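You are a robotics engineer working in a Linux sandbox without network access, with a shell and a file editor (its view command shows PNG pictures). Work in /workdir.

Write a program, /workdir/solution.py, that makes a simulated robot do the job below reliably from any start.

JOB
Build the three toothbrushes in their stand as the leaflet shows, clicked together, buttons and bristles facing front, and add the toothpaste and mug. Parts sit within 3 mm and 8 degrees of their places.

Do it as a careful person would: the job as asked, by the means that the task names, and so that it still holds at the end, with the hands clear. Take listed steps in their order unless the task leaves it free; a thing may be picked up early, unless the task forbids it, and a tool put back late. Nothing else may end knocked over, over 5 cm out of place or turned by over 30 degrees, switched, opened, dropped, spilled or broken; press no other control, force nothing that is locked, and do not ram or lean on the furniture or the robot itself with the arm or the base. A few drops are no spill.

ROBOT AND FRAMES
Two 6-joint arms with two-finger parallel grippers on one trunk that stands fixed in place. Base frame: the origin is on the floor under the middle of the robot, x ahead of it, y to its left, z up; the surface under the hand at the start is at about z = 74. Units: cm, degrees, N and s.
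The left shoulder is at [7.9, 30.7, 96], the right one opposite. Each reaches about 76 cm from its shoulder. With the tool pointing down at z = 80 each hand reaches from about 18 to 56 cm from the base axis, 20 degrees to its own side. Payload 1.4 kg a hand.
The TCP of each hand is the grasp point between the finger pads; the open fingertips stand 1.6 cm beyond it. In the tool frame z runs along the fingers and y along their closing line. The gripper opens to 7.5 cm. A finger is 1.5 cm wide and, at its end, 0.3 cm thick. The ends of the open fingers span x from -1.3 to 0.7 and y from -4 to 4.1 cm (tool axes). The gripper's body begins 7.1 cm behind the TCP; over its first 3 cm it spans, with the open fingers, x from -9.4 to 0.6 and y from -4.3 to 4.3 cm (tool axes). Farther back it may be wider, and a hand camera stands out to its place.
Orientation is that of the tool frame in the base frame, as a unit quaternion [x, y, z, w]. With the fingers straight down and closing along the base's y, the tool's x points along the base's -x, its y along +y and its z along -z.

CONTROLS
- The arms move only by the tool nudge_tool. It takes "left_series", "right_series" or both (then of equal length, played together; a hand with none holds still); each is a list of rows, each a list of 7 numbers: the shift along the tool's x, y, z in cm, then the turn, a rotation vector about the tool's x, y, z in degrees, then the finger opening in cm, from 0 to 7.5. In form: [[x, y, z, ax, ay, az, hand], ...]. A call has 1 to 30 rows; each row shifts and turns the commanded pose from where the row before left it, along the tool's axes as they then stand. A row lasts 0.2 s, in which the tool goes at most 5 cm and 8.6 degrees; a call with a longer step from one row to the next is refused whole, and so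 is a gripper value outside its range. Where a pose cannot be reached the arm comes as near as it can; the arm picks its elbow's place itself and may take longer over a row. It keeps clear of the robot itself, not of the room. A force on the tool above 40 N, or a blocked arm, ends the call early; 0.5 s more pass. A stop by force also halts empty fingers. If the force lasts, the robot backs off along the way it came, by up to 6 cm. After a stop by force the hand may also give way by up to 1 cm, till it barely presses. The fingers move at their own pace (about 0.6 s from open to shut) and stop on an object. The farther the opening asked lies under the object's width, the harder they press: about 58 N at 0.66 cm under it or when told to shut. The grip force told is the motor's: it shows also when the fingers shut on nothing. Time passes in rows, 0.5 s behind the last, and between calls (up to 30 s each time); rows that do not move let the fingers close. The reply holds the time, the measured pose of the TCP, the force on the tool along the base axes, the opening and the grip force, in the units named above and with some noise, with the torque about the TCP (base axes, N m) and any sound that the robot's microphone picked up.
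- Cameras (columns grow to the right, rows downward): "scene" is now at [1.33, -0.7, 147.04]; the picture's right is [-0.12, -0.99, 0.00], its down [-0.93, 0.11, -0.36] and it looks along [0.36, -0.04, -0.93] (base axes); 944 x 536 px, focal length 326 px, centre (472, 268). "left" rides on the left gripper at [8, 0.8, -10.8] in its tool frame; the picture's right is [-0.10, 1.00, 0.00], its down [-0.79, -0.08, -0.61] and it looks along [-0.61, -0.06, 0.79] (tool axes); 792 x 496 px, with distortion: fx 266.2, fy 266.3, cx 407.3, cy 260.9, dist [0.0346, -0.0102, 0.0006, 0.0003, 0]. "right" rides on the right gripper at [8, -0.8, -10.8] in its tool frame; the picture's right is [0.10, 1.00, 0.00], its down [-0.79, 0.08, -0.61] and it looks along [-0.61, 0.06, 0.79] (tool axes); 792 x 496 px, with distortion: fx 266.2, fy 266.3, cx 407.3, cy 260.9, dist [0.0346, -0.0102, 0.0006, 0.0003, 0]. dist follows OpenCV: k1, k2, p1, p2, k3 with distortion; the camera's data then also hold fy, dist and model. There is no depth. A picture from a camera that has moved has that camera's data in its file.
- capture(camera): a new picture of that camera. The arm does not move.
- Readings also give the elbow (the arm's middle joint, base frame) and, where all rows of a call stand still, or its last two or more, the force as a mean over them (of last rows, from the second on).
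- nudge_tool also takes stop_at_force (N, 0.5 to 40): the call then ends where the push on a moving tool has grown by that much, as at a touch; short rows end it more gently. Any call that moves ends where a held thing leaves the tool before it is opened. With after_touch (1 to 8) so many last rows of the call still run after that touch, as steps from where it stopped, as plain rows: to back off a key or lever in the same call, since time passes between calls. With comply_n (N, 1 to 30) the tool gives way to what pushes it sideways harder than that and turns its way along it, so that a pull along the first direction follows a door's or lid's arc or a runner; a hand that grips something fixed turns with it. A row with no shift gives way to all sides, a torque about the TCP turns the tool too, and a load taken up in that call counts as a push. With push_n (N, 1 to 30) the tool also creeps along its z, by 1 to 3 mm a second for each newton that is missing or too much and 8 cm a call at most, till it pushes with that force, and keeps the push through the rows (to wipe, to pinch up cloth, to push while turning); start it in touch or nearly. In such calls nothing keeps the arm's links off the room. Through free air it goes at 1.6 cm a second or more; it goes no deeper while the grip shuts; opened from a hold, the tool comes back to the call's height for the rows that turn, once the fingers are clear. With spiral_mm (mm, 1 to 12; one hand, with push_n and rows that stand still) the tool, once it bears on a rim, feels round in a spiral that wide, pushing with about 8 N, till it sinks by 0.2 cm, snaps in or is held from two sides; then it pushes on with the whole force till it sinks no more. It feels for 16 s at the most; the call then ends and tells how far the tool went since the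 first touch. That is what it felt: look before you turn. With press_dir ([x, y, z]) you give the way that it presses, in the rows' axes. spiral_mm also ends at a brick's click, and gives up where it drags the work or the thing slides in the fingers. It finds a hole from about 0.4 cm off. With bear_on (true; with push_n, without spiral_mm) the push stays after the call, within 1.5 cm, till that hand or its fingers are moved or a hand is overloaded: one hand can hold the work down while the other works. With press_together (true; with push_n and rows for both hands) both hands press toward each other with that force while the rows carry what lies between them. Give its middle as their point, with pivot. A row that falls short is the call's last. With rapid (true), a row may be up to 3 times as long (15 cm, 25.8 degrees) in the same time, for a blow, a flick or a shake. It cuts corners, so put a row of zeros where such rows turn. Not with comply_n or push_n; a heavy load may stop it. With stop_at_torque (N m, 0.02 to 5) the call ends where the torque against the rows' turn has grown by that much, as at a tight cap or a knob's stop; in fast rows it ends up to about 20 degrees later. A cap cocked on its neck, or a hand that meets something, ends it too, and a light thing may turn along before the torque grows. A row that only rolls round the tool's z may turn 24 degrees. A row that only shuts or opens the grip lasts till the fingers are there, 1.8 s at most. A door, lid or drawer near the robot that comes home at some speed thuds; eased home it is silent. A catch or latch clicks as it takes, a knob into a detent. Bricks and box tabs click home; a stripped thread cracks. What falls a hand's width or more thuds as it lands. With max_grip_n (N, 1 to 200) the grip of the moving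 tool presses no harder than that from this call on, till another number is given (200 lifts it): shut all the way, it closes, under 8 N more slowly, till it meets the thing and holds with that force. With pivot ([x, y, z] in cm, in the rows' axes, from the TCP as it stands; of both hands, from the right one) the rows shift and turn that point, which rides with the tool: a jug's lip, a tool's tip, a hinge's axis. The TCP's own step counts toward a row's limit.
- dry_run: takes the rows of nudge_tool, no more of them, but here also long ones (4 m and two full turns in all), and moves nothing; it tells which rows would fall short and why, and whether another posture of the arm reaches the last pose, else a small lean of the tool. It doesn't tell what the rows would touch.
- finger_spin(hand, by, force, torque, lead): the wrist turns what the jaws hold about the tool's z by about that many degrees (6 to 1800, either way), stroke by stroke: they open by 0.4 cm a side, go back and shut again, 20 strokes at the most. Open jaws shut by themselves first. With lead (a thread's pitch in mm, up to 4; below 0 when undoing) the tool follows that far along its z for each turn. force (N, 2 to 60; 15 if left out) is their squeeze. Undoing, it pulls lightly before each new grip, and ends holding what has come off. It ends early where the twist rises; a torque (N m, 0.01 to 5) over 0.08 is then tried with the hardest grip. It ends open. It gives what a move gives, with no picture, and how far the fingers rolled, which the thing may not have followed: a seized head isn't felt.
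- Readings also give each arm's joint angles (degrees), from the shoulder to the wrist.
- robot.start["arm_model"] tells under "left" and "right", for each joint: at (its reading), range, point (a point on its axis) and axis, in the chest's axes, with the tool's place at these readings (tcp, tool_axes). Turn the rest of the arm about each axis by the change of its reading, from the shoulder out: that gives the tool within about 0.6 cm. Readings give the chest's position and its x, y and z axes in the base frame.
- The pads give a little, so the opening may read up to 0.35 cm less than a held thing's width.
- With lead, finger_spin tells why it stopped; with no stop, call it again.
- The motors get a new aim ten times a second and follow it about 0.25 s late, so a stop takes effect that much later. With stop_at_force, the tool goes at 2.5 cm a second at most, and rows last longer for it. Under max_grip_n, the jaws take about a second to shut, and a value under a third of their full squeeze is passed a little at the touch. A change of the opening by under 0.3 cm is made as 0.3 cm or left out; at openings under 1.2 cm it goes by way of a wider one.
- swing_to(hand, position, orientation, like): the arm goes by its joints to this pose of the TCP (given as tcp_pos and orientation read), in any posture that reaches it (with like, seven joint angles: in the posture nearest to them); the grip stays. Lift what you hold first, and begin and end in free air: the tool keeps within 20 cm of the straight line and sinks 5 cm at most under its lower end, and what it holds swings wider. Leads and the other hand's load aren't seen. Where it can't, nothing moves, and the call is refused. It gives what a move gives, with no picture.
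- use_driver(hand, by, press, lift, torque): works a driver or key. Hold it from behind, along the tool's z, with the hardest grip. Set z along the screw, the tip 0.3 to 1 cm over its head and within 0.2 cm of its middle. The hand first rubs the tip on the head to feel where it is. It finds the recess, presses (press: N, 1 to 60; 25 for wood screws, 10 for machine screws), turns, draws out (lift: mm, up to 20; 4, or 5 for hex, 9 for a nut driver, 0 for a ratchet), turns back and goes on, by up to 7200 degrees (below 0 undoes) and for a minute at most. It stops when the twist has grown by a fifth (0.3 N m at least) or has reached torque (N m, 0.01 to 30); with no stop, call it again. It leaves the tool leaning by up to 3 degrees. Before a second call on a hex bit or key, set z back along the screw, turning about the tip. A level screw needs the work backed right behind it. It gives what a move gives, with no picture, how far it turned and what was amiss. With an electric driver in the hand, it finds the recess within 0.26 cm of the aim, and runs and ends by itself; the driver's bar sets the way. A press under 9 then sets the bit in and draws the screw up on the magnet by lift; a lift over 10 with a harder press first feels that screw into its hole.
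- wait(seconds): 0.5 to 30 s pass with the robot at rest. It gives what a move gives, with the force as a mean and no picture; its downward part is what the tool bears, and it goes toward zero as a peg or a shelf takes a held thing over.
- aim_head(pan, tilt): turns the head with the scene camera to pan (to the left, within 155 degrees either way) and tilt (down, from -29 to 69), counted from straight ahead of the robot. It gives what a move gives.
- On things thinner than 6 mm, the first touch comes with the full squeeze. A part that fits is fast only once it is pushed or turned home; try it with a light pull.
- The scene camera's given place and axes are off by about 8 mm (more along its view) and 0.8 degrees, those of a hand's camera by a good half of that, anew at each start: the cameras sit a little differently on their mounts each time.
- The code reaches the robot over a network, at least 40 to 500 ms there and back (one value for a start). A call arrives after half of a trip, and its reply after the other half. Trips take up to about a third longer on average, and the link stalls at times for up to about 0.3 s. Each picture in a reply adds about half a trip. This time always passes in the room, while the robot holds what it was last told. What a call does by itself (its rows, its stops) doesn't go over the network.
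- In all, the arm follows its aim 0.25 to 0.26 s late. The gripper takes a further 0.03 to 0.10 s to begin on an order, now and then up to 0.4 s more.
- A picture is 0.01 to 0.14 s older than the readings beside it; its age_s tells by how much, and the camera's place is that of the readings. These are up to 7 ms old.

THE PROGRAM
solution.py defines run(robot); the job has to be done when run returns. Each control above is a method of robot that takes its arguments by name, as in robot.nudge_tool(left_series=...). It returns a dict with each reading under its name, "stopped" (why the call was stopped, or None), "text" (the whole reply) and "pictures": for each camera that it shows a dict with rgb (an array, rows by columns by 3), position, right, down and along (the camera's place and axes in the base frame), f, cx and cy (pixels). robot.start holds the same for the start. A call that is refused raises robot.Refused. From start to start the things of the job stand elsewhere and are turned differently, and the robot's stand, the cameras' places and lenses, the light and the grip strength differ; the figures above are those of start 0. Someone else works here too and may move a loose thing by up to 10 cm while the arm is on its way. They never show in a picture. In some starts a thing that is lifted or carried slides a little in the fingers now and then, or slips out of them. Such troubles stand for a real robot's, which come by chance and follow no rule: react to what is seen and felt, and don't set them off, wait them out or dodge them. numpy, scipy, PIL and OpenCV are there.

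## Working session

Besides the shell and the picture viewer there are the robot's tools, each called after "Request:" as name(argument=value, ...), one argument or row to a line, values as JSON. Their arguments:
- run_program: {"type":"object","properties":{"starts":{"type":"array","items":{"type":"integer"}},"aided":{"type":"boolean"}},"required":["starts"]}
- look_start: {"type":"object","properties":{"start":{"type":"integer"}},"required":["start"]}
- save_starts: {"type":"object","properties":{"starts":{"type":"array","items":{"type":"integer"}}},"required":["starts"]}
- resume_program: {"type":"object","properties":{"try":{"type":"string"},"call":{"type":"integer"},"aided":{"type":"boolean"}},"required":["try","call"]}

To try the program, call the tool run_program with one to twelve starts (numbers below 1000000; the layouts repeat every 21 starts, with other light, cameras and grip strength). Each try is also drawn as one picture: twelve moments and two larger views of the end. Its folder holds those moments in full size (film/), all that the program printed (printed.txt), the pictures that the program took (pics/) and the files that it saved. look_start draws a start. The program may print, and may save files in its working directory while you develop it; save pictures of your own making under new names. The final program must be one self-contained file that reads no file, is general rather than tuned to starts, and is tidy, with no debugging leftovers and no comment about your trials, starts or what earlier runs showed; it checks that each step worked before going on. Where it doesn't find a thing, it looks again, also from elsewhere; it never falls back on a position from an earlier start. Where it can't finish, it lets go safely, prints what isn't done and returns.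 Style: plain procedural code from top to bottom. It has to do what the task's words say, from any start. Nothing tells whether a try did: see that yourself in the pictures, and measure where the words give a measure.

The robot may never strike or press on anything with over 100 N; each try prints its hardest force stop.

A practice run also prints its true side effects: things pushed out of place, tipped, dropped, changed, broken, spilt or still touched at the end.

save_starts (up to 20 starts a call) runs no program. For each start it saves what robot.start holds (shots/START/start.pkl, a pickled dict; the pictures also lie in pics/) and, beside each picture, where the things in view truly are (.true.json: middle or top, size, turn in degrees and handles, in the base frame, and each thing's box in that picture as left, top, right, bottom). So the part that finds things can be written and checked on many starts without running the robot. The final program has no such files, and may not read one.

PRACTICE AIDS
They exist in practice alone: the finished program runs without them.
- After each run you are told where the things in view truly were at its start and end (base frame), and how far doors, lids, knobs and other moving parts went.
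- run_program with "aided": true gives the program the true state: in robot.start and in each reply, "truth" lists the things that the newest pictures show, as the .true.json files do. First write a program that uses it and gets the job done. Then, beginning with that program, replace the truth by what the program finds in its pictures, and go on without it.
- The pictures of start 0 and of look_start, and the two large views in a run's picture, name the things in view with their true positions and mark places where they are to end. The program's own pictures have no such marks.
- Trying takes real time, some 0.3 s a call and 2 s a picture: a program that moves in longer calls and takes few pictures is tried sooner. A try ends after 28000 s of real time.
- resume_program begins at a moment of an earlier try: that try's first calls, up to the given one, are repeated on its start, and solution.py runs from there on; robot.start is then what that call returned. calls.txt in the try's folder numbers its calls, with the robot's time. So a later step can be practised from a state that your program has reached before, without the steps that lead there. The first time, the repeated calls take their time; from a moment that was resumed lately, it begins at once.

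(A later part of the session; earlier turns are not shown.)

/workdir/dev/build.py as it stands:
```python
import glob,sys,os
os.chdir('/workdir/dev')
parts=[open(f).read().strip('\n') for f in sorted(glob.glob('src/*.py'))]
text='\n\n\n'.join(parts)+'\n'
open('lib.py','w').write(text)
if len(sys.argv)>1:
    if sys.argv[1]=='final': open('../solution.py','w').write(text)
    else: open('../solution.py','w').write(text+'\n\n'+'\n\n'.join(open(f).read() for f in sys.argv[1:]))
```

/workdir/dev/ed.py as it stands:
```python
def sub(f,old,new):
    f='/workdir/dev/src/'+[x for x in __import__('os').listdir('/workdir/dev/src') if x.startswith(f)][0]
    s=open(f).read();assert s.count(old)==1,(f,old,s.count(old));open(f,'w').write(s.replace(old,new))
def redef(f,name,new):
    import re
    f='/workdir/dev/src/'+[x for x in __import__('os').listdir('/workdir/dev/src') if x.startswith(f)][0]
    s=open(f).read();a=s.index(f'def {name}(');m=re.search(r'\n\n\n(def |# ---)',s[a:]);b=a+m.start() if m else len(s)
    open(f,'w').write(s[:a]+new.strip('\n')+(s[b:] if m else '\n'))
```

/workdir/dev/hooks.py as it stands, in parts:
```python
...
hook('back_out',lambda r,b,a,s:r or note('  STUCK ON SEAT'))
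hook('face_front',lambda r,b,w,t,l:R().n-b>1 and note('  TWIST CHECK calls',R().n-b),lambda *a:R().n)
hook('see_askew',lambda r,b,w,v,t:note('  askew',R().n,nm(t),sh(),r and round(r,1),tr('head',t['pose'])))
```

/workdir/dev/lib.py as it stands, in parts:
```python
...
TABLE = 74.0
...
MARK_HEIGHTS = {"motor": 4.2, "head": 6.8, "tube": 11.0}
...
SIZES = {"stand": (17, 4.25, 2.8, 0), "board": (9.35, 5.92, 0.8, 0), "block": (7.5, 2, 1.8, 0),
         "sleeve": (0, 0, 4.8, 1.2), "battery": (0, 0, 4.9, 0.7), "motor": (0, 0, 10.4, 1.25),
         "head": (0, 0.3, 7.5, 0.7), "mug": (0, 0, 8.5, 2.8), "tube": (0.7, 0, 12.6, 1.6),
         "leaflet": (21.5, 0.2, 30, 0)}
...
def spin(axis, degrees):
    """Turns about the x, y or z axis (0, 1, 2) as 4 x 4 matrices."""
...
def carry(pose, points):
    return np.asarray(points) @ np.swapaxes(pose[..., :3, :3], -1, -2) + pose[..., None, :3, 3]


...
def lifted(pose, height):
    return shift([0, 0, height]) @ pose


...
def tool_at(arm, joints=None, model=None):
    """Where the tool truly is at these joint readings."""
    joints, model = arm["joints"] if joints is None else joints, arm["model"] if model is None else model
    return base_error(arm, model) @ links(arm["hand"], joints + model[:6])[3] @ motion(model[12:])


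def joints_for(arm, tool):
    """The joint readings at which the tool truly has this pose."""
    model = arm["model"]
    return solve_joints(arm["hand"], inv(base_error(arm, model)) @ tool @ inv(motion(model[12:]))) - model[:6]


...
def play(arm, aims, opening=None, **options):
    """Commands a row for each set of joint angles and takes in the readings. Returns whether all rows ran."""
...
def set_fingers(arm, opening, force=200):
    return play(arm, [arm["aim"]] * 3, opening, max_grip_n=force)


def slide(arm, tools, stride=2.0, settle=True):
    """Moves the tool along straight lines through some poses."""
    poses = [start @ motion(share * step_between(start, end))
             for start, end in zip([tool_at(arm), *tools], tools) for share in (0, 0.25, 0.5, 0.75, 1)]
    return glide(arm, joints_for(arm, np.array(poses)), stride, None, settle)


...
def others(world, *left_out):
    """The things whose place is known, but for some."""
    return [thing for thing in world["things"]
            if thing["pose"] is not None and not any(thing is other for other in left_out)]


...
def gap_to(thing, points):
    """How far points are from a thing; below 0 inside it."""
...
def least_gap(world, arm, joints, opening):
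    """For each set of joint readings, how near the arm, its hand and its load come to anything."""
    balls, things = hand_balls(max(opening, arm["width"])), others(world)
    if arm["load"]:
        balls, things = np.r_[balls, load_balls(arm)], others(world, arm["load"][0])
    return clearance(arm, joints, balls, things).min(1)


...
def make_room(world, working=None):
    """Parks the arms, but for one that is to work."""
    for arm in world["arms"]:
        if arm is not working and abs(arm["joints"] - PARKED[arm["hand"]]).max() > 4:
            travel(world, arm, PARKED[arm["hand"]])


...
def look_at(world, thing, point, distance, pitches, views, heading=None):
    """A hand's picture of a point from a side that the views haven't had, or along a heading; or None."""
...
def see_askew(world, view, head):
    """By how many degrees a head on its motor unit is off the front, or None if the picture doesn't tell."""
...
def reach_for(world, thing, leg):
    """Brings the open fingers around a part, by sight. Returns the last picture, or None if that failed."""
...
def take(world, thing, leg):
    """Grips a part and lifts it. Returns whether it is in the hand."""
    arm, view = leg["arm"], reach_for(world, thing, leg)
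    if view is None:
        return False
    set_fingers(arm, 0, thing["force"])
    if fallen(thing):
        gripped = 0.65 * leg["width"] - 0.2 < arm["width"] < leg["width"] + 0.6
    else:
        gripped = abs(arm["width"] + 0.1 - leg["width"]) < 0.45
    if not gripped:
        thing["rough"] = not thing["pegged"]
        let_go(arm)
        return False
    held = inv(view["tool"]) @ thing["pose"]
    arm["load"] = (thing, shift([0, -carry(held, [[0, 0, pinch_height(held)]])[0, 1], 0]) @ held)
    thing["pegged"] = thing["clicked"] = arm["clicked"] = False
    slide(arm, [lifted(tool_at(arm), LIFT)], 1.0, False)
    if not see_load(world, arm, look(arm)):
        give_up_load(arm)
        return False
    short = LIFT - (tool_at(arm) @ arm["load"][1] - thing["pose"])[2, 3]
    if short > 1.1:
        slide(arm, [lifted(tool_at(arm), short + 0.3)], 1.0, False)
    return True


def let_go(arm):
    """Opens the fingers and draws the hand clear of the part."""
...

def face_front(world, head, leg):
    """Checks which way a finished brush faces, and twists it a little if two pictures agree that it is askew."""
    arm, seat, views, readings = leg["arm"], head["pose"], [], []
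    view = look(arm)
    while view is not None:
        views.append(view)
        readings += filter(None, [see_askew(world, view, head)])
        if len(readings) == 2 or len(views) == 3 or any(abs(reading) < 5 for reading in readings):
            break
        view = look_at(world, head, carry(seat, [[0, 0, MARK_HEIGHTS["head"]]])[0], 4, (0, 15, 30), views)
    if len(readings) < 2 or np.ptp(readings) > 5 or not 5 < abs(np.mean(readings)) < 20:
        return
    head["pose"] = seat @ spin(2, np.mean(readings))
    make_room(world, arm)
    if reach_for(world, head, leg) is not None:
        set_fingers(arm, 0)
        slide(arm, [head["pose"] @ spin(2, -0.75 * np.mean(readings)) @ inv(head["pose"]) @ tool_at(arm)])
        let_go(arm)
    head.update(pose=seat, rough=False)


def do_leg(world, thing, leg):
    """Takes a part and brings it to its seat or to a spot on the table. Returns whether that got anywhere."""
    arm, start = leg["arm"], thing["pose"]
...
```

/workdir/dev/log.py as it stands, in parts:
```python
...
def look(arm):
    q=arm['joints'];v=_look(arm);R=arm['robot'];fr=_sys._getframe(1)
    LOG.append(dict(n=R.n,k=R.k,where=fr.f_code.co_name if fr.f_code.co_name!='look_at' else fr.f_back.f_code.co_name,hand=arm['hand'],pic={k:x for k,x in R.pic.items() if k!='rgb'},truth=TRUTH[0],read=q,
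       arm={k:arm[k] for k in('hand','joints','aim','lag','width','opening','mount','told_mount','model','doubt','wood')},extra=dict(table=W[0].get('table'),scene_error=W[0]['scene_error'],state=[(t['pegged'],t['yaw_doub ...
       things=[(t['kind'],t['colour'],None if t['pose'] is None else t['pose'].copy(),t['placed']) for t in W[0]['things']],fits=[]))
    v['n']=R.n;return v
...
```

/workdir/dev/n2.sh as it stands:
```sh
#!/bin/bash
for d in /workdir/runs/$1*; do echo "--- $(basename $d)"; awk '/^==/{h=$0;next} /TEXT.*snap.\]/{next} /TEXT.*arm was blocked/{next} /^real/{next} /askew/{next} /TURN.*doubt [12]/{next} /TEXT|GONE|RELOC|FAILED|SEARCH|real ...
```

```bash
cd /workdir/dev; cat > e.py <<'EOF'
from ed import *
redef('80','give_up_load','''
def give_up_load(world, arm):
    """Opens the fingers and draws the hand up after a part has slipped; the part has to be found again.

    The tube may still hang by its thin crimp, so where there is room the hand first goes down to its height.
    """
    thing, tip = arm["load"][0], carry(tool_at(arm), [[0, 0, 1.6]])[0]
    thing.update(pose=None, last_seen=tip, stalls=0)
    arm["load"] = None
    low = lifted(tool_at(arm), min(TABLE + SIZES["tube"][2] - tip[2], 0))
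    if (thing["kind"] == "tube" and min(gap_to(other, [*tip[:2], TABLE]) for other in others(world)) > 2
            and least_gap(world, arm, joints_for(arm, low[None]), 0)[0] > 0.5):
        slide(arm, [low], 1.0, False)
    play(arm, [arm["aim"]] * 3, arm["leg"]["opening"])
    slide(arm, [lifted(tool_at(arm), 5)], 1.5, False)
''')
sub('80','''        give_up_load(arm)
        return False''','''        give_up_load(world, arm)
        return False''')
sub('80','''        give_up_load(arm)
        return True''','''        give_up_load(world, arm)
        return True''')
redef('80','face_front','''
def face_front(world, head, leg):
    """Checks which way a finished brush faces, and twists it a little if two pictures agree that it is askew."""
    arm, seat = leg["arm"], head["pose"]
    views = [look(arm)]
    first, second = see_askew(world, views[0], head), None
    if first is None or not 5 < abs(first) < 20:
        return
    while second is None and len(views) < 4:
        views.append(look_at(world, head, carry(seat, [[0, 0, MARK_HEIGHTS["head"]]])[0], 4, (0, 15, 30), views))
        if views[-1] is None:
            return
        second = see_askew(world, views[-1], head)
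    if second is None or abs(second - first) > 5 or abs(second) < 4:
        return
    head["pose"] = seat @ spin(2, first)
    make_room(world, arm)
    if reach_for(world, head, leg) is not None:
        set_fingers(arm, 0)
        slide(arm, [head["pose"] @ spin(2, -0.75 * first) @ inv(head["pose"]) @ tool_at(arm)])
        let_go(arm)
    head.update(pose=seat, rough=False)
''')
EOF
python3 e.py; python3 build.py log.py hooks.py x7.py; sed -i 's#/^real/{next} /askew/{next}#/^real/{next} /askew/{next} /  turn/{next}#' n2.sh
```

```text
(no output)
```

Request:
run_program(
  starts=[115,116,117,118,119,120,121,122],
  aided=true,
)

```text
start 115: the program ran to its end; ended at 1294 s after 462 calls; force stops 0; side effects: none; picture: runs/038_start115/film.png
truly, at the start (base frame, cm): toothbrush stand middle [51.0, 0.0, 75.4], turned -90.0 degrees; battery sleeve middle [45.1, 36.6, 76.4], turned -176.0 degrees; toothbrush battery middle [63.3, -5.5, 76.5], turned 88.0 degrees; battery sleeve middle [49.1, 43.2, 76.4], turned -28.0 degrees; toothbrush battery middle [42.8, 6.9, 76.5], turned 102.0 degrees; battery sleeve middle [51.0, 26.5, 76.4], turned -73.0 degrees; toothbrush battery middle [60.4, -22.0, 76.5], turned 151.0 degrees; toothpaste tube middle [66.1, 30.1, 80.3], turned 174.0 degrees; tooth mug middle [62.7, 10.0, 78.2], turned 12.0 degrees; motor unit middle [49.1, -35.8, 80.0], turned -72.0 degrees; brush head middle [44.3, -44.2, 78.5], turned -72.0 degrees; motor unit middle [51.2, -42.0, 80.0], turned -72.0 degrees; brush head middle [40.3, -31.9, 78.5], turned -72.0 degrees; motor unit middle [47.1, -29.7, 80.0], turned -72.0 degrees; brush head middle [42.3, -38.1, 78.5], turned -72.0 degrees; peg board middle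 [45.8, -36.9, 75.3], turned -72.0 degrees
truly, at the end (base frame, cm): toothbrush stand middle [51.0, 0.0, 75.4], turned -90.0 degrees; battery sleeve middle [51.3, 13.5, 77.2], turned 167.0 degrees; battery sleeve middle [51.3, 7.2, 77.2], turned -72.0 degrees; battery sleeve middle [51.4, 0.9, 77.2], turned 105.0 degrees; toothbrush battery middle [57.2, 1.9, 74.7], turned 165.0 degrees; toothpaste tube middle [51.5, -5.4, 81.1], turned -89.0 degrees; tooth mug middle [50.9, -12.5, 79.0], turned 20.0 degrees; motor unit middle [51.3, 13.5, 84.0], turned -90.0 degrees; brush head middle [51.1, 13.5, 91.1], turned -89.0 degrees; motor unit middle [51.0, -42.0, 80.0], turned -72.0 degrees; brush head middle [40.1, -32.0, 78.5], turned -72.0 degrees; motor unit middle [51.4, 0.9, 84.0], turned -90.0 degrees; brush head middle [51.2, 0.9, 91.1], turned -88.0 degrees; peg board middle [45.7, -37.0, 75.3], turned -72.0 degrees
Not in place: purple battery, purple motor, purple head

start 116: the program ran to its end; ended at 1409 s after 595 calls; force stops 0; side effects: none; picture: runs/038_start116/film.png
truly, at the start (base frame, cm): toothbrush stand middle [47.2, 3.9, 75.4], turned 102.0 degrees; battery sleeve middle [63.7, 32.5, 76.4], turned -146.0 degrees; toothbrush battery middle [72.4, 22.8, 76.5], turned 143.0 degrees; battery sleeve middle [36.3, 35.1, 76.4], turned -165.0 degrees; toothbrush battery middle [68.9, 18.8, 76.5], turned 74.0 degrees; battery sleeve middle [40.1, 44.2, 76.4], turned 48.0 degrees; toothbrush battery middle [35.9, 13.5, 76.5], turned 129.0 degrees; toothpaste tube middle [42.9, 29.9, 80.3], turned -2.0 degrees; tooth mug middle [53.9, 26.5, 78.2], turned 174.0 degrees; motor unit middle [49.8, -31.0, 80.0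], turned -99.0 degrees; brush head middle [41.7, -36.4, 78.5], turned -99.0 degrees; motor unit middle [48.9, -37.4, 80.0], turned -99.0 degrees; brush head middle [43.7, -23.5, 78.5], turned -99.0 degrees; motor unit middle [50.8, -24.6, 80.0], turned -99.0 degrees; brush head middle [42.7, -29.9, 78.5], turned -99.0 degrees; peg board middle [46.4, -30.5, 75.3], turned -99.0 degrees
truly, at the end (base frame, cm): toothbrush stand middle [47.2, 3.9, 75.4], turned 102.0 degrees; battery sleeve middle [49.5, -9.4, 77.2], turned 174.0 degrees; battery sleeve middle [48.3, -3.3, 77.2], turned 176.0 degrees; battery sleeve middle [47.1, 2.9, 77.2], turned -3.0 degrees; toothpaste tube middle [45.7, 9.0, 81.1], turned -75.0 degrees; tooth mug middle [44.7, 16.1, 79.0], turned 74.0 degrees; motor unit middle [49.6, -9.4, 84.0], turned 101.0 degrees; brush head middle [49.7, -9.3, 91.1], turned 105.0 degrees; motor unit middle [48.3, -3.3, 84.0], turned 101.0 degrees; brush head middle [48.5, -3.3, 91.1], turned 101.0 degrees; motor unit middle [47.1, 2.9, 84.0], turned 102.0 degrees; brush head middle [47.3, 2.9, 91.1], turned 101.0 degrees
All parts are in place.

start 117: the program ran to its end; ended at 1607 s after 669 calls; force stops 0; side effects: none; picture: runs/038_start117/film.png
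truly, at the start (base frame, cm): toothbrush stand middle [47.7, 8.9, 75.4], turned -97.0 degrees; battery sleeve middle [58.7, 43.7, 76.4], turned -39.0 degrees; toothbrush battery middle [41.6, 50.4, 76.5], turned 102.0 degrees; battery sleeve middle [44.8, 43.0, 76.4], turned -60.0 degrees; toothbrush battery middle [32.9, 5.6, 76.5], turned 139.0 degrees; battery sleeve middle [27.5, 38.4, 76.4], turned 113.0 degrees; toothbrush battery middle [34.6, 0.7, 76.5], turned -17.0 degrees; toothpaste tube middle [37.7, 33.9, 80.3], turned 32.0 degrees; tooth mug middle [46.1, 34.4, 78.2], turned -111.0 degrees; motor unit middle [50.2, -19.8, 80.0], turned -70.0 degrees; brush head middle [45.7, -28.4, 78.5], turned -70.0 degrees; motor unit middle [52.5, -25.9, 80.0], turned -70.0 degrees; brush head middle [41.2, -16.2, 78.5], turned -70.0 degrees; motor unit middle [47.9, -13.7, 80.0], turned -70.0 degrees; brush head middle [43.5, -22.3, 78.5], turned -70.0 degrees; cell block middle [31.0, 22.0, 74.9], turned -90.0 degrees
truly, at the end (base frame, cm): toothbrush stand middle [47.7, 8.9, 75.4], turned -97.0 degrees; battery sleeve middle [49.7, 22.2, 77.2], turned -52.0 degrees; battery sleeve middle [49.0, 15.9, 77.2], turned -110.0 degrees; battery sleeve middle [48.2, 9.7, 77.2], turned 128.0 degrees; toothpaste tube middle [47.5, 3.4, 81.1], turned 83.0 degrees; tooth mug middle [46.2, -3.6, 79.0], turned -177.0 degrees; motor unit middle [49.7, 22.2, 84.0], turned -98.0 degrees; brush head middle [49.5, 22.2, 91.1], turned -96.0 degrees; motor unit middle [49.0, 15.9, 84.0], turned -101.0 degrees; brush head middle [48.8, 16.0, 91.1], turned -97.0 degrees; motor unit middle [48.2, 9.7, 84.0], turned -95.0 degrees; brush head middle [48.0, 9.8, 91.1], turned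 -97.0 degrees; cell block middle [31.0, 22.0, 74.9], turned -90.0 degrees
All parts are in place.

start 118: the program ran to its end; ended at 1796 s after 639 calls; force stops 0; side effects: none; picture: runs/038_start118/film.png
truly, at the start (base frame, cm): toothbrush stand middle [39.5, -0.4, 75.4], turned 180.0 degrees; battery sleeve middle [42.7, 51.6, 76.4], turned 164.0 degrees; toothbrush battery middle [30.0, 34.8, 76.5], turned -133.0 degrees; battery sleeve middle [65.2, 28.6, 76.4], turned -75.0 degrees; toothbrush battery middle [21.7, 6.8, 76.5], turned 47.0 degrees; battery sleeve middle [47.9, 44.6, 76.4], turned -8.0 degrees; toothbrush battery middle [34.6, 42.0, 76.5], turned -81.0 degrees; toothpaste tube middle [41.0, 20.1, 80.3], turned -12.0 degrees; tooth mug middle [47.8, 37.3, 78.2], turned 75.0 degrees; motor unit middle [50.4, -24.6, 80.0], turned -105.0 degrees; brush head middle [41.8, -29.0, 78.5], turned -105.0 degrees; motor unit middle [48.8, -30.9, 80.0], turned -105.0 degrees; brush head middle [45.2, -16.5, 78.5], turned -105.0 degrees; motor unit middle [52.1, -18.3, 80.0], turned -105.0 degrees; brush head middle [43.5, -22.8, 78.5], turned -105.0 degrees; cell block middle [26.0, 22.0, 74.9], turned -90.0 degrees
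truly, at the end (base frame, cm): toothbrush stand middle [39.5, -0.3, 75.4], turned 180.0 degrees; battery sleeve middle [53.1, -0.8, 77.2], turned 104.0 degrees; battery sleeve middle [46.7, -0.7, 77.2], turned 105.0 degrees; battery sleeve middle [40.5, -0.7, 77.2], turned -106.0 degrees; toothpaste tube middle [34.1, -0.7, 81.1], turned -1.0 degrees; tooth mug middle [27.1, -0.2, 79.0], turned 44.0 degrees; motor unit middle [53.1, -0.8, 84.0], turned -179.0 degrees; brush head middle [53.1, -0.6, 91.1], turned -179.0 degrees; motor unit middle [46.7, -0.7, 84.0], turned -179.0 degrees; brush head middle [46.7, -0.5, 91.1], turned -179.0 degrees; motor unit middle [40.5, -0.7, 84.0], turned 178.0 degrees; brush head middle [40.5, -0.5, 91.1], turned 179.0 degrees; cell block middle [26.0, 22.0, 74.9], turned -90.0 degrees
All parts are in place.

start 119: the program ran to its end; ended at 650 s after 264 calls; force stops 0; side effects: none; picture: runs/038_start119/film.png
truly, at the start (base frame, cm): toothbrush stand middle [47.7, 11.2, 75.4], turned -65.0 degrees; battery sleeve middle [42.8, 43.3, 76.4], turned 23.0 degrees; toothbrush battery middle [31.7, 12.9, 76.5], turned -90.0 degrees; battery sleeve middle [67.0, 35.3, 76.4], turned 154.0 degrees; toothbrush battery middle [43.6, 38.9, 76.5], turned -19.0 degrees; battery sleeve middle [36.6, 44.3, 76.4], turned 41.0 degrees; toothbrush battery middle [26.7, -6.3, 76.5], turned 126.0 degrees; toothpaste tube middle [51.3, 49.6, 80.3], turned 166.0 degrees; tooth mug middle [52.9, 39.3, 78.2], turned 72.0 degrees; motor unit middle [56.4, -18.5, 80.0], turned -76.0 degrees; brush head middle [50.9, -26.5, 78.5], turned -76.0 degrees; motor unit middle [57.9, -24.8, 80.0], turned -76.0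 degrees; brush head middle [47.8, -13.9, 78.5], turned -76.0 degrees; motor unit middle [54.8, -12.2, 80.0], turned -76.0 degrees; brush head middle [49.4, -20.2, 78.5], turned -76.0 degrees; cell block middle [31.0, 27.0, 74.9], turned -90.0 degrees
truly, at the end (base frame, cm): toothbrush stand middle [47.7, 11.2, 75.4], turned -65.0 degrees; battery sleeve middle [42.4, 23.6, 77.2], turned -21.0 degrees; toothbrush battery middle [31.7, 12.9, 76.5], turned -90.0 degrees; battery sleeve middle [62.0, 35.7, 75.2], turned 83.0 degrees; toothbrush battery middle [55.7, 27.4, 74.7], turned 34.0 degrees; battery sleeve middle [47.7, 12.1, 77.2], turned -8.0 degrees; toothpaste tube middle [50.3, 6.4, 81.1], turned 113.0 degrees; tooth mug middle [53.0, -0.3, 79.0], turned 22.0 degrees; motor unit middle [42.4, 23.6, 84.0], turned -66.0 degrees; brush head middle [42.2, 23.5, 91.1], turned -65.0 degrees; motor unit middle [57.7, -24.8, 80.0], turned -77.0 degrees; brush head middle [47.7, -13.9, 78.5], turned -77.0 degrees; motor unit middle [54.7, -12.2, 80.0], turned -77.0 degrees; brush head middle [49.2, -20.2, 78.5], turned -77.0 degrees; cell block middle [31.0, 27.0, 74.9], turned -90.0 degrees
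Not in place: purple sleeve, purple battery, orange battery, purple motor, orange motor, purple head, orange head

start 120: the program ran to its end; ended at 1388 s after 581 calls; force stops 0; side effects: none; picture: runs/038_start120/film.png
truly, at the start (base frame, cm): toothbrush stand middle [46.0, 10.0, 75.4], turned -90.0 degrees; battery sleeve middle [63.0, 56.5, 76.4], turned 64.0 degrees; toothbrush battery middle [37.2, 13.1, 76.5], turned 67.0 degrees; battery sleeve middle [47.9, 43.9, 76.4], turned 179.0 degrees; toothbrush battery middle [34.6, 8.2, 76.5], turned -13.0 degrees; battery sleeve middle [37.7, 49.5, 76.4], turned 9.0 degrees; toothbrush battery middle [37.0, 3.4, 76.5], turned 151.0 degrees; toothpaste tube middle [49.4, 35.2, 80.3], turned 153.0 degrees; tooth mug middle [54.4, 22.3, 78.2], turned -1.0 degrees; motor unit middle [51.3, -19.3, 80.0], turned -65.0 degrees; brush head middle [47.6, -28.3, 78.5], turned -65.0 degrees; motor unit middle [54.1, -25.2, 80.0], turned -65.0 degrees; brush head middle [42.0, -16.6, 78.5], turned -65.0 degrees; motor unit middle [48.5, -13.5, 80.0], turned -65.0 degrees; brush head middle [44.8, -22.4, 78.5], turned -65.0 degrees; cell block middle [31.0, 22.0, 74.9], turned -90.0 degrees
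truly, at the end (base frame, cm): toothbrush stand middle [46.0, 10.0, 75.4], turned -90.0 degrees; battery sleeve middle [46.4, 23.5, 77.2], turned 15.0 degrees; battery sleeve middle [46.4, 17.2, 77.2], turned 136.0 degrees; battery sleeve middle [46.3, 10.8, 77.2], turned -46.0 degrees; toothpaste tube middle [46.4, 4.6, 81.1], turned 91.0 degrees; tooth mug middle [46.0, -2.6, 79.0], turned -26.0 degrees; motor unit middle [46.4, 23.5, 84.0], turned -89.0 degrees; brush head middle [46.2, 23.6, 91.1], turned -90.0 degrees; motor unit middle [46.4, 17.2, 84.0], turned -92.0 degrees; brush head middle [46.2, 17.2, 91.2], turned -91.0 degrees; motor unit middle [46.3, 10.8, 84.0], turned -90.0 degrees; brush head middle [46.1, 10.9, 91.1], turned -90.0 degrees; cell block middle [31.0, 22.0, 74.9], turned -90.0 degrees
All parts are in place.

start 121: the program ran to its end; ended at 1176 s after 453 calls; force stops 0; side effects: none; picture: runs/038_start121/film.png
truly, at the start (base frame, cm): toothbrush stand middle [40.4, 6.8, 75.4], turned -87.0 degrees; battery sleeve middle [20.9, 21.4, 76.4], turned 87.0 degrees; toothbrush battery middle [30.8, -3.7, 76.5], turned 136.0 degrees; battery sleeve middle [27.1, 5.5, 76.4], turned 61.0 degrees; toothbrush battery middle [55.4, 11.2, 76.5], turned -107.0 degrees; battery sleeve middle [31.8, 42.6, 76.4], turned -32.0 degrees; toothbrush battery middle [37.5, 36.3, 76.5], turned -129.0 degrees; toothpaste tube middle [58.4, 40.0, 80.3], turned 10.0 degrees; tooth mug middle [52.3, 22.8, 78.2], turned -131.0 degrees; motor unit middle [50.5, -23.9, 80.0], turned -108.0 degrees; brush head middle [41.6, -27.8, 78.5], turned -108.0 degrees; motor unit middle [48.4, -30.0, 80.0], turned -108.0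 degrees; brush head middle [45.6, -15.4, 78.5], turned -108.0 degrees; motor unit middle [52.5, -17.7, 80.0], turned -108.0 degrees; brush head middle [43.6, -21.6, 78.5], turned -108.0 degrees; cell block middle [26.0, 22.0, 74.9], turned -90.0 degrees
truly, at the end (base frame, cm): toothbrush stand middle [40.4, 6.8, 75.4], turned -87.0 degrees; battery sleeve middle [37.3, 26.3, 75.2], turned 172.0 degrees; battery sleeve middle [40.3, 14.1, 77.2], turned 108.0 degrees; toothbrush battery middle [55.4, 11.2, 76.5], turned -107.0 degrees; battery sleeve middle [40.7, 7.7, 77.2], turned 108.0 degrees; toothpaste tube middle [30.8, 16.7, 75.3], turned 6.0 degrees; tooth mug middle [41.1, -5.7, 79.0], turned -171.0 degrees; motor unit middle [50.3, -23.8, 80.0], turned -108.0 degrees; brush head middle [41.4, -27.7, 78.5], turned -108.0 degrees; motor unit middle [40.3, 14.1, 84.0], turned -88.0 degrees; brush head middle [40.1, 14.0, 91.1], turned -86.0 degrees; motor unit middle [40.7, 7.7, 84.0], turned -89.0 degrees; brush head middle [40.5, 7.7, 91.1], turned -87.0 degrees; cell block middle [25.7, 22.0, 74.9], turned -91.0 degrees
Not in place: teal sleeve, teal battery, teal motor, teal head, tube

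start 122: the program ran to its end; ended at 1205 s after 492 calls; force stops 1, the hardest at 40 N; side effects: none; picture: runs/038_start122/film.png
truly, at the start (base frame, cm): toothbrush stand middle [61.7, -4.0, 75.4], turned 68.0 degrees; battery sleeve middle [47.4, 12.8, 76.4], turned 46.0 degrees; toothbrush battery middle [56.2, 26.4, 76.5], turned -52.0 degrees; battery sleeve middle [41.3, 36.2, 76.4], turned -100.0 degrees; toothbrush battery middle [37.9, 25.1, 76.5], turned -61.0 degrees; battery sleeve middle [47.9, 18.4, 76.4], turned -171.0 degrees; toothbrush battery middle [48.3, 4.6, 76.5], turned -177.0 degrees; toothpaste tube middle [59.6, 37.4, 80.3], turned 101.0 degrees; tooth mug middle [66.4, 24.7, 78.2], turned 52.0 degrees; motor unit middle [48.3, -36.6, 80.0], turned -112.0 degrees; brush head middle [39.2, -40.0, 78.5], turned -112.0 degrees; motor unit middle [45.9, -42.7, 80.0], turned -112.0 degrees; brush head middle [44.0, -28.0, 78.5], turned -112.0 degrees; motor unit middle [50.7, -30.6, 80.0], turned -112.0 degrees; brush head middle [41.6, -34.0, 78.5], turned -112.0 degrees; peg board middle [45.0, -35.4, 75.3], turned -112.0 degrees
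truly, at the end (base frame, cm): toothbrush stand middle [61.7, -4.0, 75.4], turned 68.0 degrees; battery sleeve middle [56.2, -16.3, 77.2], turned 22.0 degrees; battery sleeve middle [58.6, -10.5, 77.2], turned -99.0 degrees; battery sleeve middle [44.8, -4.6, 75.2], turned -168.0 degrees; toothbrush battery middle [48.3, 4.6, 76.5], turned -177.0 degrees; toothpaste tube middle [63.3, 1.1, 81.1], turned 67.0 degrees; tooth mug middle [66.4, 7.5, 79.0], turned 30.0 degrees; motor unit middle [56.2, -16.3, 84.0], turned 68.0 degrees; brush head middle [56.4, -16.4, 91.1], turned 67.0 degrees; motor unit middle [58.6, -10.5, 84.0], turned 63.0 degrees; brush head middle [58.8, -10.5, 91.1], turned 66.0 degrees; motor unit middle [50.5, -30.6, 80.0], turned -112.0 degrees; brush head middle [41.5, -33.9, 78.5], turned -112.0 degrees; peg board middle [44.9, -35.3, 75.3], turned -112.0 degrees
Not in place: orange sleeve, orange battery, orange motor, orange head
```

```bash
cd /workdir/dev; ls; wc -l src/*.py; ./n2.sh 038 150 30 | head -220
```

```text
__pycache__
_st.py
a.png
b.png
ba.py
baf.py
build.py
cal.py
dry2.pkl
dump.py
dv.py
e.py
e1.py
e10.py
e11.py
e12.py
e2.py
e3.py
e4.py
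e5.py
e6.py
e7.py
e8.py
e9.py
ed.py
ex.py
fits.pkl
hooks.py
k.py
keep_solution.py
kin.py
lg.py
lib.py
log.py
m.py
mkres.py
mont.py
mont0.png
mont18.png
mont9.png
n.sh
n2.sh
n3.sh
o1
o1.txt
o2
o2.txt
o3
p
p6
restore.py
shape.pkl
src
src_022
src_026
src_029
src_034
t1.py
t10.py
t11.py
t12.py
t13.py
t14.py
t15.py
t16.py
t17.py
t18.py
t19.py
t2.py
t20.py
t20b.py
t20c.py
t21.py
t22.py
t23.py
t24.py
t25.py
t26.py
t27.py
t28.py
t29.py
t3.py
t30.py
t31.py
t32.py
t33.py
t34.py
t35.py
t36.py
t37.py
t38.py
t39.py
t4.py
t40.py
t41.py
t42.py
t43.py
t44.py
t45.py
t46.py
t47.py
t48.py
t49.py
t5.py
t50.py
t51.py
t52.py
t53.py
t54.py
t55.py
t56.py
t57.py
t58.py
t59.py
t6.py
t60.py
t61.py
t62.py
t63.py
t64.py
t65.py
t66.py
t67.py
t68.py
t7.py
t70.py
t71.py
t72.py
t73.py
t74.py
t75.py
t76.py
t77.py
t78.py
t8.py
t80.py
t81.py
t82.py
t83.py
t84.py
t85.py
t9.py
v.py
x1.py
x10.pkl
x10.py
x2.py
x3.py
x4.py
x5.py
x6.py
x7.py
x8.py
x9.py
y1.py
y2.py
y3.py
    92 src/00_head.py
   125 src/10_geometry.py
    86 src/20_shapes.py
   220 src/30_vision.py
   128 src/40_arm.py
   257 src/50_scene.py
    96 src/60_plan.py
   167 src/61_legs.py
   133 src/70_sight.py
   238 src/75_survey.py
   389 src/80_work.py
    97 src/90_run.py
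  2028 total
--- 038_start115
== sleeve.o left head -15 pitch 30 cost 0.3   call 75
  DROPPED sleeve.o row 5 at [54.09 17.62 83.9 ]
  SEARCH sleeve.o
  RELOCATE 89 sleeve.o True [30.88 28.74 75.2 ] tilt 90 to 81 |true [ 0.   -0.02 -0.  ] z73.6 t90
  INSPECT 94 sleeve.o True [30.79 28.7  75.2 ] tilt 93 to 81 |true [0.09 0.02 0.  ] z73.6 t90
== battery.p right head -2 pitch 37 cost 0.8   call 158
  DROPPED battery.p row 9 at [56.75 -1.12 84.58]
  SEARCH battery.p
  RELOCATE 177 battery.p True [57.21  1.03 74.7 ] tilt 90 to 61 |true [ 0.48 -0.09  0.  ] z73.8 t90
  INSPECT 186 battery.p True [57.57  0.9  74.7 ] tilt 91 to 74 |true [0.13 0.04 0.  ] z73.8 t90
  STALL battery.p 1
  STALL battery.p 2
== battery.o right head 30 pitch 44 cost 1.5   call 189
  STALL battery.p 3
  STALL battery.p 4
== motor.o right head 33 pitch 30 cost 0.4   call 247
  DROPPED motor.o row 5 at [ 51.61 -21.15  84.65]
  SEARCH motor.o
  RELOCATE 262 motor.o True [ 45.89 -21.1   75.25] tilt 90 to 169 |true [-0.18  0.03 -0.05] z73.5 t91 y0
  INSPECT 267 motor.o True [ 45.62 -21.21  75.25] tilt 90 to 169 |true [ 0.09  0.14 -0.05] z73.5 t91 y-0
--- 038_start116
== battery.o left head 1 pitch 50 cost 2.3   call 124
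  DROPPED battery.o row 3 at [66.71 15.07 81.47]
  SEARCH battery.o
  RELOCATE 140 battery.o True [62.76 12.92 74.7 ] tilt 90 to -170 |true [-0.12 -0.25  0.  ] z73.8 t90
  INSPECT 146 battery.o True [62.93 12.42 74.7 ] tilt 89 to -173 |true [-0.3   0.24  0.  ] z73.8 t90
== head.t right head -10 pitch 20 cost 6.9  relay [ 44. -48.] tilt 0 call 313
  DROPPED head.t row 24 at [ 44.99 -44.57  79.22]
  SEARCH head.t
  RELOCATE 328 head.t True [ 42.61 -43.02  74.7 ] tilt 90 to 112 |true [-0.88  0.57  0.4 ] z74.0 t83 y90
  INSPECT 333 head.t True [ 42.08 -42.4   75.5 ] tilt 83 to 113 |true [-0.34 -0.02 -0.4 ] z74.0 t83 y-14
== mug.y left head -7 pitch 20 cost 0.2   call 509
  DROPPED mug.y row 19 at [46.34 17.35 86.77]
  SEARCH mug.y
  RELOCATE 524 mug.y True [45.37 12.78 76.8 ] tilt 90 to 66 |true [-1.24 -0.18  2.4 ] z73.7 t62
  INSPECT 529 mug.y True [43.96 12.73 79.18] tilt 62 to -128 |true [ 0.17 -0.09  0.02] z73.7 t62
== mug.y left head 52 pitch -13 cost 16.3 FALLEN rel 75 level 4.5 open 6.6 relay [44.   25.75] tilt 90 call 530
  INSPECT 552 mug.y True [43.72 30.05 76.8 ] tilt 91 to -90 |true [ 0.35 -0.2   0.  ] z72.9 t90
--- 038_start117
  INSPECT 39 mug.y True [41.78 27.85 78.25] tilt 0 to 0 |true [ 0.09 -0.07 -0.05] z74.0 t0
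== sleeve.o left head 42 pitch 10 cost 0.4   call 82
  DROPPED sleeve.o row 8 at [32.52 24.36 84.72]
  SEARCH sleeve.o
  RELOCATE 96 sleeve.o True [40.48 22.71 75.2 ] tilt 90 to -41 |true [-0.01  0.17  0.  ] z73.7 t90
  INSPECT 103 sleeve.o True [40.26 23.02 75.2 ] tilt 90 to -43 |true [ 0.2  -0.13  0.  ] z73.7 t90
== sleeve.o left head -43 pitch 0 cost 21.2 FALLEN rel 90 level 3.4 open 3.4 relay [50.62 33.68] tilt 90 call 104
  ROUTE 106 3.5 top 27.8 gaps [ 5.93 -0.08 -0.08]
  INSPECT 128 sleeve.o True [50.05 35.84 75.2 ] tilt 89 to 104 |true [ 0.15 -0.18  0.  ] z73.7 t90
== motor.p right head 65 pitch 44 cost 2.5   call 235
  DROPPED motor.p row 10 at [57.06 -3.66 86.51]
  SEARCH motor.p
  RELOCATE 251 motor.p True [63.32 -4.27 75.25] tilt 90 to 2 |true [-0.24 -0.02 -0.05] z73.8 t91 y-180
  INSPECT 257 motor.p True [63.19 -4.18 75.25] tilt 91 to 2 |true [-0.11 -0.1  -0.05] z73.8 t91 y-180
== motor.p right head 2 pitch 29 cost 18.0 FALLEN rel 120 level 1.7 open 4.5 relay [ 35.4 -31.5] tilt 90 call 258
  INSPECT 282 motor.p True [ 38.67 -35.66  75.25] tilt 91 to -59 |true [-0.19  0.15 -0.05] z73.4 t91 y-180
== head.o right head 21 pitch 20 cost 5.9  relay [38. -6.] tilt 0 call 470
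  DROPPED head.o row 9 at [37.11 -5.93 79.77]
  SEARCH head.o
  RELOCATE 485 head.o True [32.51 -7.19 74.7 ] tilt 90 to 173 |true [-0.24  0.1   0.  ] z73.6 t93 y-180
  INSPECT 492 head.o True [32.19 -7.22 74.7 ] tilt 93 to 173 |true [0.08 0.13 0.  ] z73.6 t93 y0
== head.o right head -7 pitch 18 cost 17.6 FALLEN rel 75 level 2.4 open 3.2 relay [ 38.97 -32.38] tilt 90 call 493
  INSPECT 515 head.o True [ 38.08 -36.17  74.7 ] tilt 93 to -106 |true [-0.1   0.26  0.  ] z73.6 t93 y-0
== head.o right head -106 pitch -41 cost 9.3 FALLEN rel 52 level 3.0 open 3.2 relay [ 56. -36.] tilt 0 call 516
  TAKE FAILED width 3.2
  STALL head.o 1
== head.o right head 74 pitch 41 cost 12.7 FALLEN rel 52 level 3.8 open 3.2 relay [ 32. -30.] tilt 0 call 530
  TURN 553 head.o doubt 3.0 |true [ 0.1  -0.38 -0.05] z74.0 t0 y2
== tube.b right head 15 pitch 30 cost 0.6   call 618
  GONE 628 head.p
--- 038_start118
  SEARCH battery.t
  RELOCATE 36 battery.t False None 
  RELOCATE 38 battery.t False None 
  RELOCATE 40 battery.t False None 
  RELOCATE 43 battery.t True [22.72  7.65 76.45] tilt 0 to 0 |true [-0.64  0.11  0.05] z74.0 t0
  INSPECT 51 battery.t True [21.9   7.85 76.45] tilt 0 to 0 |true [ 0.18 -0.08  0.05] z74.0 t0
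  INSPECT 57 mug.y True [48.29 38.11 78.25] tilt 0 to 0 |true [ 0.29 -0.17 -0.05] z74.0 t0
== sleeve.p left head -8 pitch 37 cost 0.7   call 80
   # 89 TEXT ['heard: thud']
  DROPPED sleeve.p row 10 at [55.56  8.69 86.23]
  SEARCH sleeve.p
  RELOCATE 94 sleeve.p True [52.63 12.6  75.2 ] tilt 90 to 124 |true [-0.09 -0.23  0.  ] z73.5 t90
  INSPECT 99 sleeve.p True [52.52 12.57 75.2 ] tilt 90 to 123 |true [ 0.02 -0.19  0.  ] z73.5 t90
== sleeve.p left head -57 pitch 15 cost 16.0 FALLEN rel 75 level 2.7 open 4.4 relay [49.38  9.68] tilt 90 call 100
  INSPECT 122 sleeve.p True [49.88 12.07 75.2 ] tilt 91 to 74 |true [ 0.06 -0.16  0.  ] z73.5 t90
== battery.t right head 120 pitch 44 cost 2.2   call 206
  ROUTE 207 3.5 top 27.2 gaps [ 6.42 -0.12 -0.12]
  GONE 217 motor.p
== motor.p right head 60 pitch 30 cost 0.9   call 288
  DROPPED motor.p row 7 at [ 49.54 -22.61  88.14]
  SEARCH motor.p
  RELOCATE 302 motor.p True [ 47.98 -21.75  80.  ] tilt 0 to -135 |true [ 0.02 -0.22  0.  ] z74.8 t0 y142
  INSPECT 307 motor.p True [ 48.16 -21.83  80.  ] tilt 0 to 0 |true [-0.16 -0.14  0.  ] z74.8 t0 y75
== motor.o right head 60 pitch 20 cost 0.5   call 343
  DROPPED motor.o row 6 at [ 50.36 -12.73  85.74]
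  SEARCH motor.o
  RELOCATE 358 motor.o True [35.84 -7.76 75.25] tilt 90 to -158 |true [-0.16 -0.05 -0.05] z73.5 t91 y3
  INSPECT 364 motor.o True [35.59 -8.01 75.25] tilt 90 to -157 |true [ 0.08  0.2  -0.05] z73.5 t91 y1
== head.t right head -15 pitch 20 cost 10.8  relay [ 32. -30.] tilt 0 call 424
  ROUTE 432 3.5 top 6.5 gaps [0.28 0.28 1.6 ]
--- 038_start119
  INSPECT 40 mug.y True [53.38 40.39 78.25] tilt 0 to 0 |true [ 0.01 -0.06 -0.05] z74.0 t0
== sleeve.p left head 22 pitch 44 cost 1.5   call 63
  DROPPED sleeve.p row 1 at [67.39 35.07 80.34]
  SEARCH sleeve.p
  RELOCATE 79 sleeve.p True [62.77 37.04 75.2 ] tilt 90 to 174 |true [-0.27 -0.31  0.  ] z73.7 t90
  INSPECT 84 sleeve.p True [62.71 36.86 75.2 ] tilt 91 to 176 |true [-0.22 -0.13  0.  ] z73.7 t90
  STALL sleeve.p 1
  STALL sleeve.p 2
== sleeve.o left head 29 pitch 20 cost 0.0   call 87
  STALL sleeve.p 3
  STALL sleeve.p 4
== battery.o left head 20 pitch 20 cost 0.0   call 130
  DROPPED battery.o row 6 at [48.34 27.01 83.12]
  SEARCH battery.o
  RELOCATE 144 battery.o True [56.42 28.54 74.7 ] tilt 90 to -55 |true [-0.23 -0.1  -0.  ] z73.8 t90
  INSPECT 149 battery.o True [56.56 28.81 74.1 ] tilt 93 to -54 |true [-0.37 -0.37  0.6 ] z73.8 t90
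  STALL battery.o 1
  STALL battery.o 2
  STALL battery.o 3
  STALL battery.o 4
--- 038_start120
== battery.p left head -30 pitch 20 cost 0.0   call 123
  DROPPED battery.p row 6 at [45.24 15.44 86.26]
  SEARCH battery.p
  RELOCATE 141 battery.p True [45.53 15.29 79.25] tilt 0 to -62 |true [ 0.03 -0.03  0.05] z76.8 t0
  INSPECT 146 battery.p True [45.34 15.46 79.25] tilt 0 to 0 |true [ 0.22 -0.2   0.05] z76.8 t0
== battery.o left head -43 pitch 20 cost 0.0   call 168
  DROPPED battery.o row 4 at [40.77  4.   85.27]
  SEARCH battery.o
  RELOCATE 184 battery.o True [37.87  5.96 74.7 ] tilt 90 to 167 |true [-0.18  0.18  0.  ] z73.9 t90
  INSPECT 190 battery.o True [37.55  6.25 74.7 ] tilt 90 to 168 |true [ 0.14 -0.11  0.  ] z73.9 t90
== motor.t left head -34 pitch 54 cost 3.7   call 291
  DROPPED motor.t row 6 at [52.02 -8.91 90.72]
  SEARCH motor.t
  RELOCATE 309 motor.t True [53.57  4.91 75.25] tilt 90 to -112 |true [-0.27 -0.12 -0.05] z73.4 t91 y1
  INSPECT 315 motor.t True [53.34  4.87 75.25] tilt 89 to -112 |true [-0.04 -0.09 -0.05] z73.4 t91 y1
== motor.t left head -112 pitch 16 cost 21.3 FALLEN rel 105 level 1.8 open 3.5 relay [36.65 36.98] tilt 90 call 316
  INSPECT 344 motor.t True [37.98 41.86 75.25] tilt 92 to 73 |true [ 0.29 -0.22 -0.05] z73.8 t91 y7
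== head.p left head -15 pitch 20 cost 0.1   call 412
  TWIST CHECK calls 6
--- 038_start121
== sleeve.t left head -27 pitch 0 cost 2.7   call 35
  TAKE FAILED width 4.19
  STALL sleeve.t 1
== sleeve.o left head 58 pitch 20 cost 0.1   call 64
  DROPPED sleeve.o row 18 at [35.74 17.48 85.56]
  SEARCH sleeve.o
  RELOCATE 79 sleeve.o True [33.66 12.01 75.2 ] tilt 90 to -114 |true [-0.15 -0.01 -0.  ] z73.5 t90
  INSPECT 85 sleeve.o True [33.48 12.07 75.2 ] tilt 90 to -113 |true [ 0.03 -0.08  0.  ] z73.5 t90
== sleeve.t left head 3 pitch 0 cost 3.8   call 126
  RELOCATE 128 sleeve.t False [20.79 20.73 76.33] tilt 0 to 113 |true [-0.01 -0.13  0.07] z74.0 t0
  TAKE FAILED width 4.22
  STALL sleeve.t 2
  INSPECT 137 sleeve.t True [20.68 20.8  76.4 ] tilt 0 to 0 |true [ 0.1  -0.19  0.  ] z74.0 t0
== sleeve.t right head 135 pitch 54 cost 4.1   call 138
  DROPPED sleeve.t row 12 at [35.27 18.74 83.72]
  SEARCH sleeve.t
  RELOCATE 156 sleeve.t True [29.   20.14 75.2 ] tilt 90 to 169 |true [-0.02 -0.4   1.1 ] z73.7 t51
  INSPECT 162 sleeve.t True [29.22 18.86 75.41] tilt 105 to -125 |true [-0.25  0.87  0.89] z73.7 t51
  STALL sleeve.t 3
  STALL sleeve.t 4
== battery.o left head 16 pitch 20 cost 0.0   call 185
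  GONE 211 mug.y
  GONE 213 mug.y
  RELOCATE 213 mug.y True [53.04 32.14 76.8 ] tilt 90 to 36 |true [-1.36 -0.7   1.4 ] z74.0 t0
  INSPECT 217 mug.y True [51.84 31.45 78.25] tilt 0 to 0 |true [-0.16 -0.01 -0.05] z74.0 t0
== head.p left head -19 pitch 44 cost 1.8   call 265
   # 278 TEXT ['heard: thud']
  DROPPED head.p row 5 at [47.39 -8.91 87.7 ]
  SEARCH head.p
  RELOCATE 283 head.p True [52.31  1.48 74.7 ] tilt 90 to 124 |true [0.11 0.26 0.  ] z74.0 t90 y94
--- 038_start122
  INSPECT 39 mug.y True [65.86 23.73 78.25] tilt 0 to 0 |true [-0.02 -0.24 -0.05] z74.0 t0
== sleeve.p left head -31 pitch 54 cost 3.6   call 62
  DROPPED sleeve.p row 11 at [56.89 16.94 83.92]
  SEARCH sleeve.p
  RELOCATE 77 sleeve.p True [56.17 16.13 75.2 ] tilt 90 to -44 |true [-0.41 -0.03  0.  ] z73.6 t90
  INSPECT 82 sleeve.p True [55.79 16.28 75.2 ] tilt 93 to -38 |true [-0.03 -0.18  0.  ] z73.6 t90
== sleeve.p left head -38 pitch 27 cost 16.4 FALLEN rel 120 level 1.1 open 4.4 relay [44.  27.6] tilt 90 call 83
  INSPECT 103 sleeve.p True [43.79 29.97 75.2 ] tilt 90 to 89 |true [ 0.51 -0.25  0.  ] z73.8 t90
== sleeve.o right head 55 pitch 44 cost 1.5   call 141
  DROPPED sleeve.o row 12 at [60.62 -3.84 83.87]
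  SEARCH sleeve.o
  RELOCATE 161 sleeve.o True [60.73 -6.98 78.  ] tilt 90 to -46 |true [0.09 0.03 0.  ] z75.6 t67
  INSPECT 167 sleeve.o True [60.78 -6.83 78.06] tilt 67 to -56 |true [ 0.04 -0.13 -0.06] z75.6 t67
== sleeve.o left head -56 pitch 53 cost 20.3 FALLEN rel 120 level 2.1 open 4.4 relay [43.38 -3.68] tilt 90 call 168
  INSPECT 191 sleeve.o True [43.73 -5.65 75.2 ] tilt 90 to -79 |true [0.3  0.07 0.  ] z73.6 t90
== sleeve.o right head -79 pitch -33 cost 8.2 FALLEN rel 57 level 3.9 open 4.4 relay [50. -6.] tilt 0 call 192
  TAKE FAILED width 4.42
  STALL sleeve.o 1
== sleeve.o right head -78 pitch -38 cost 12.7 FALLEN rel 52 level 3.1 open 4.4 relay [44. -6.] tilt 0 call 207
   # 214 TEXT ['stopped in row 8 (right hand): the force on the tool passed its limit at 40 N (the readings are from after the stop); the commanded po
  TAKE FAILED width 4.42
  STALL sleeve.o 2
  STALL sleeve.o 3
  STALL sleeve.o 4
== battery.t right head 59 pitch 44 cost 1.5   call 220
  DROPPED battery.t row 4 at [42.95 21.81 83.32]
  SEARCH battery.t
  RELOCATE 236 battery.t True [41.42 19.75 76.45] tilt 0 to 174 |true [-0.03  0.    0.05] z74.0 t0
  INSPECT 241 battery.t True [41.1  19.71 76.45] tilt 0 to 0 |true [0.3  0.04 0.05] z74.0 t0
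```

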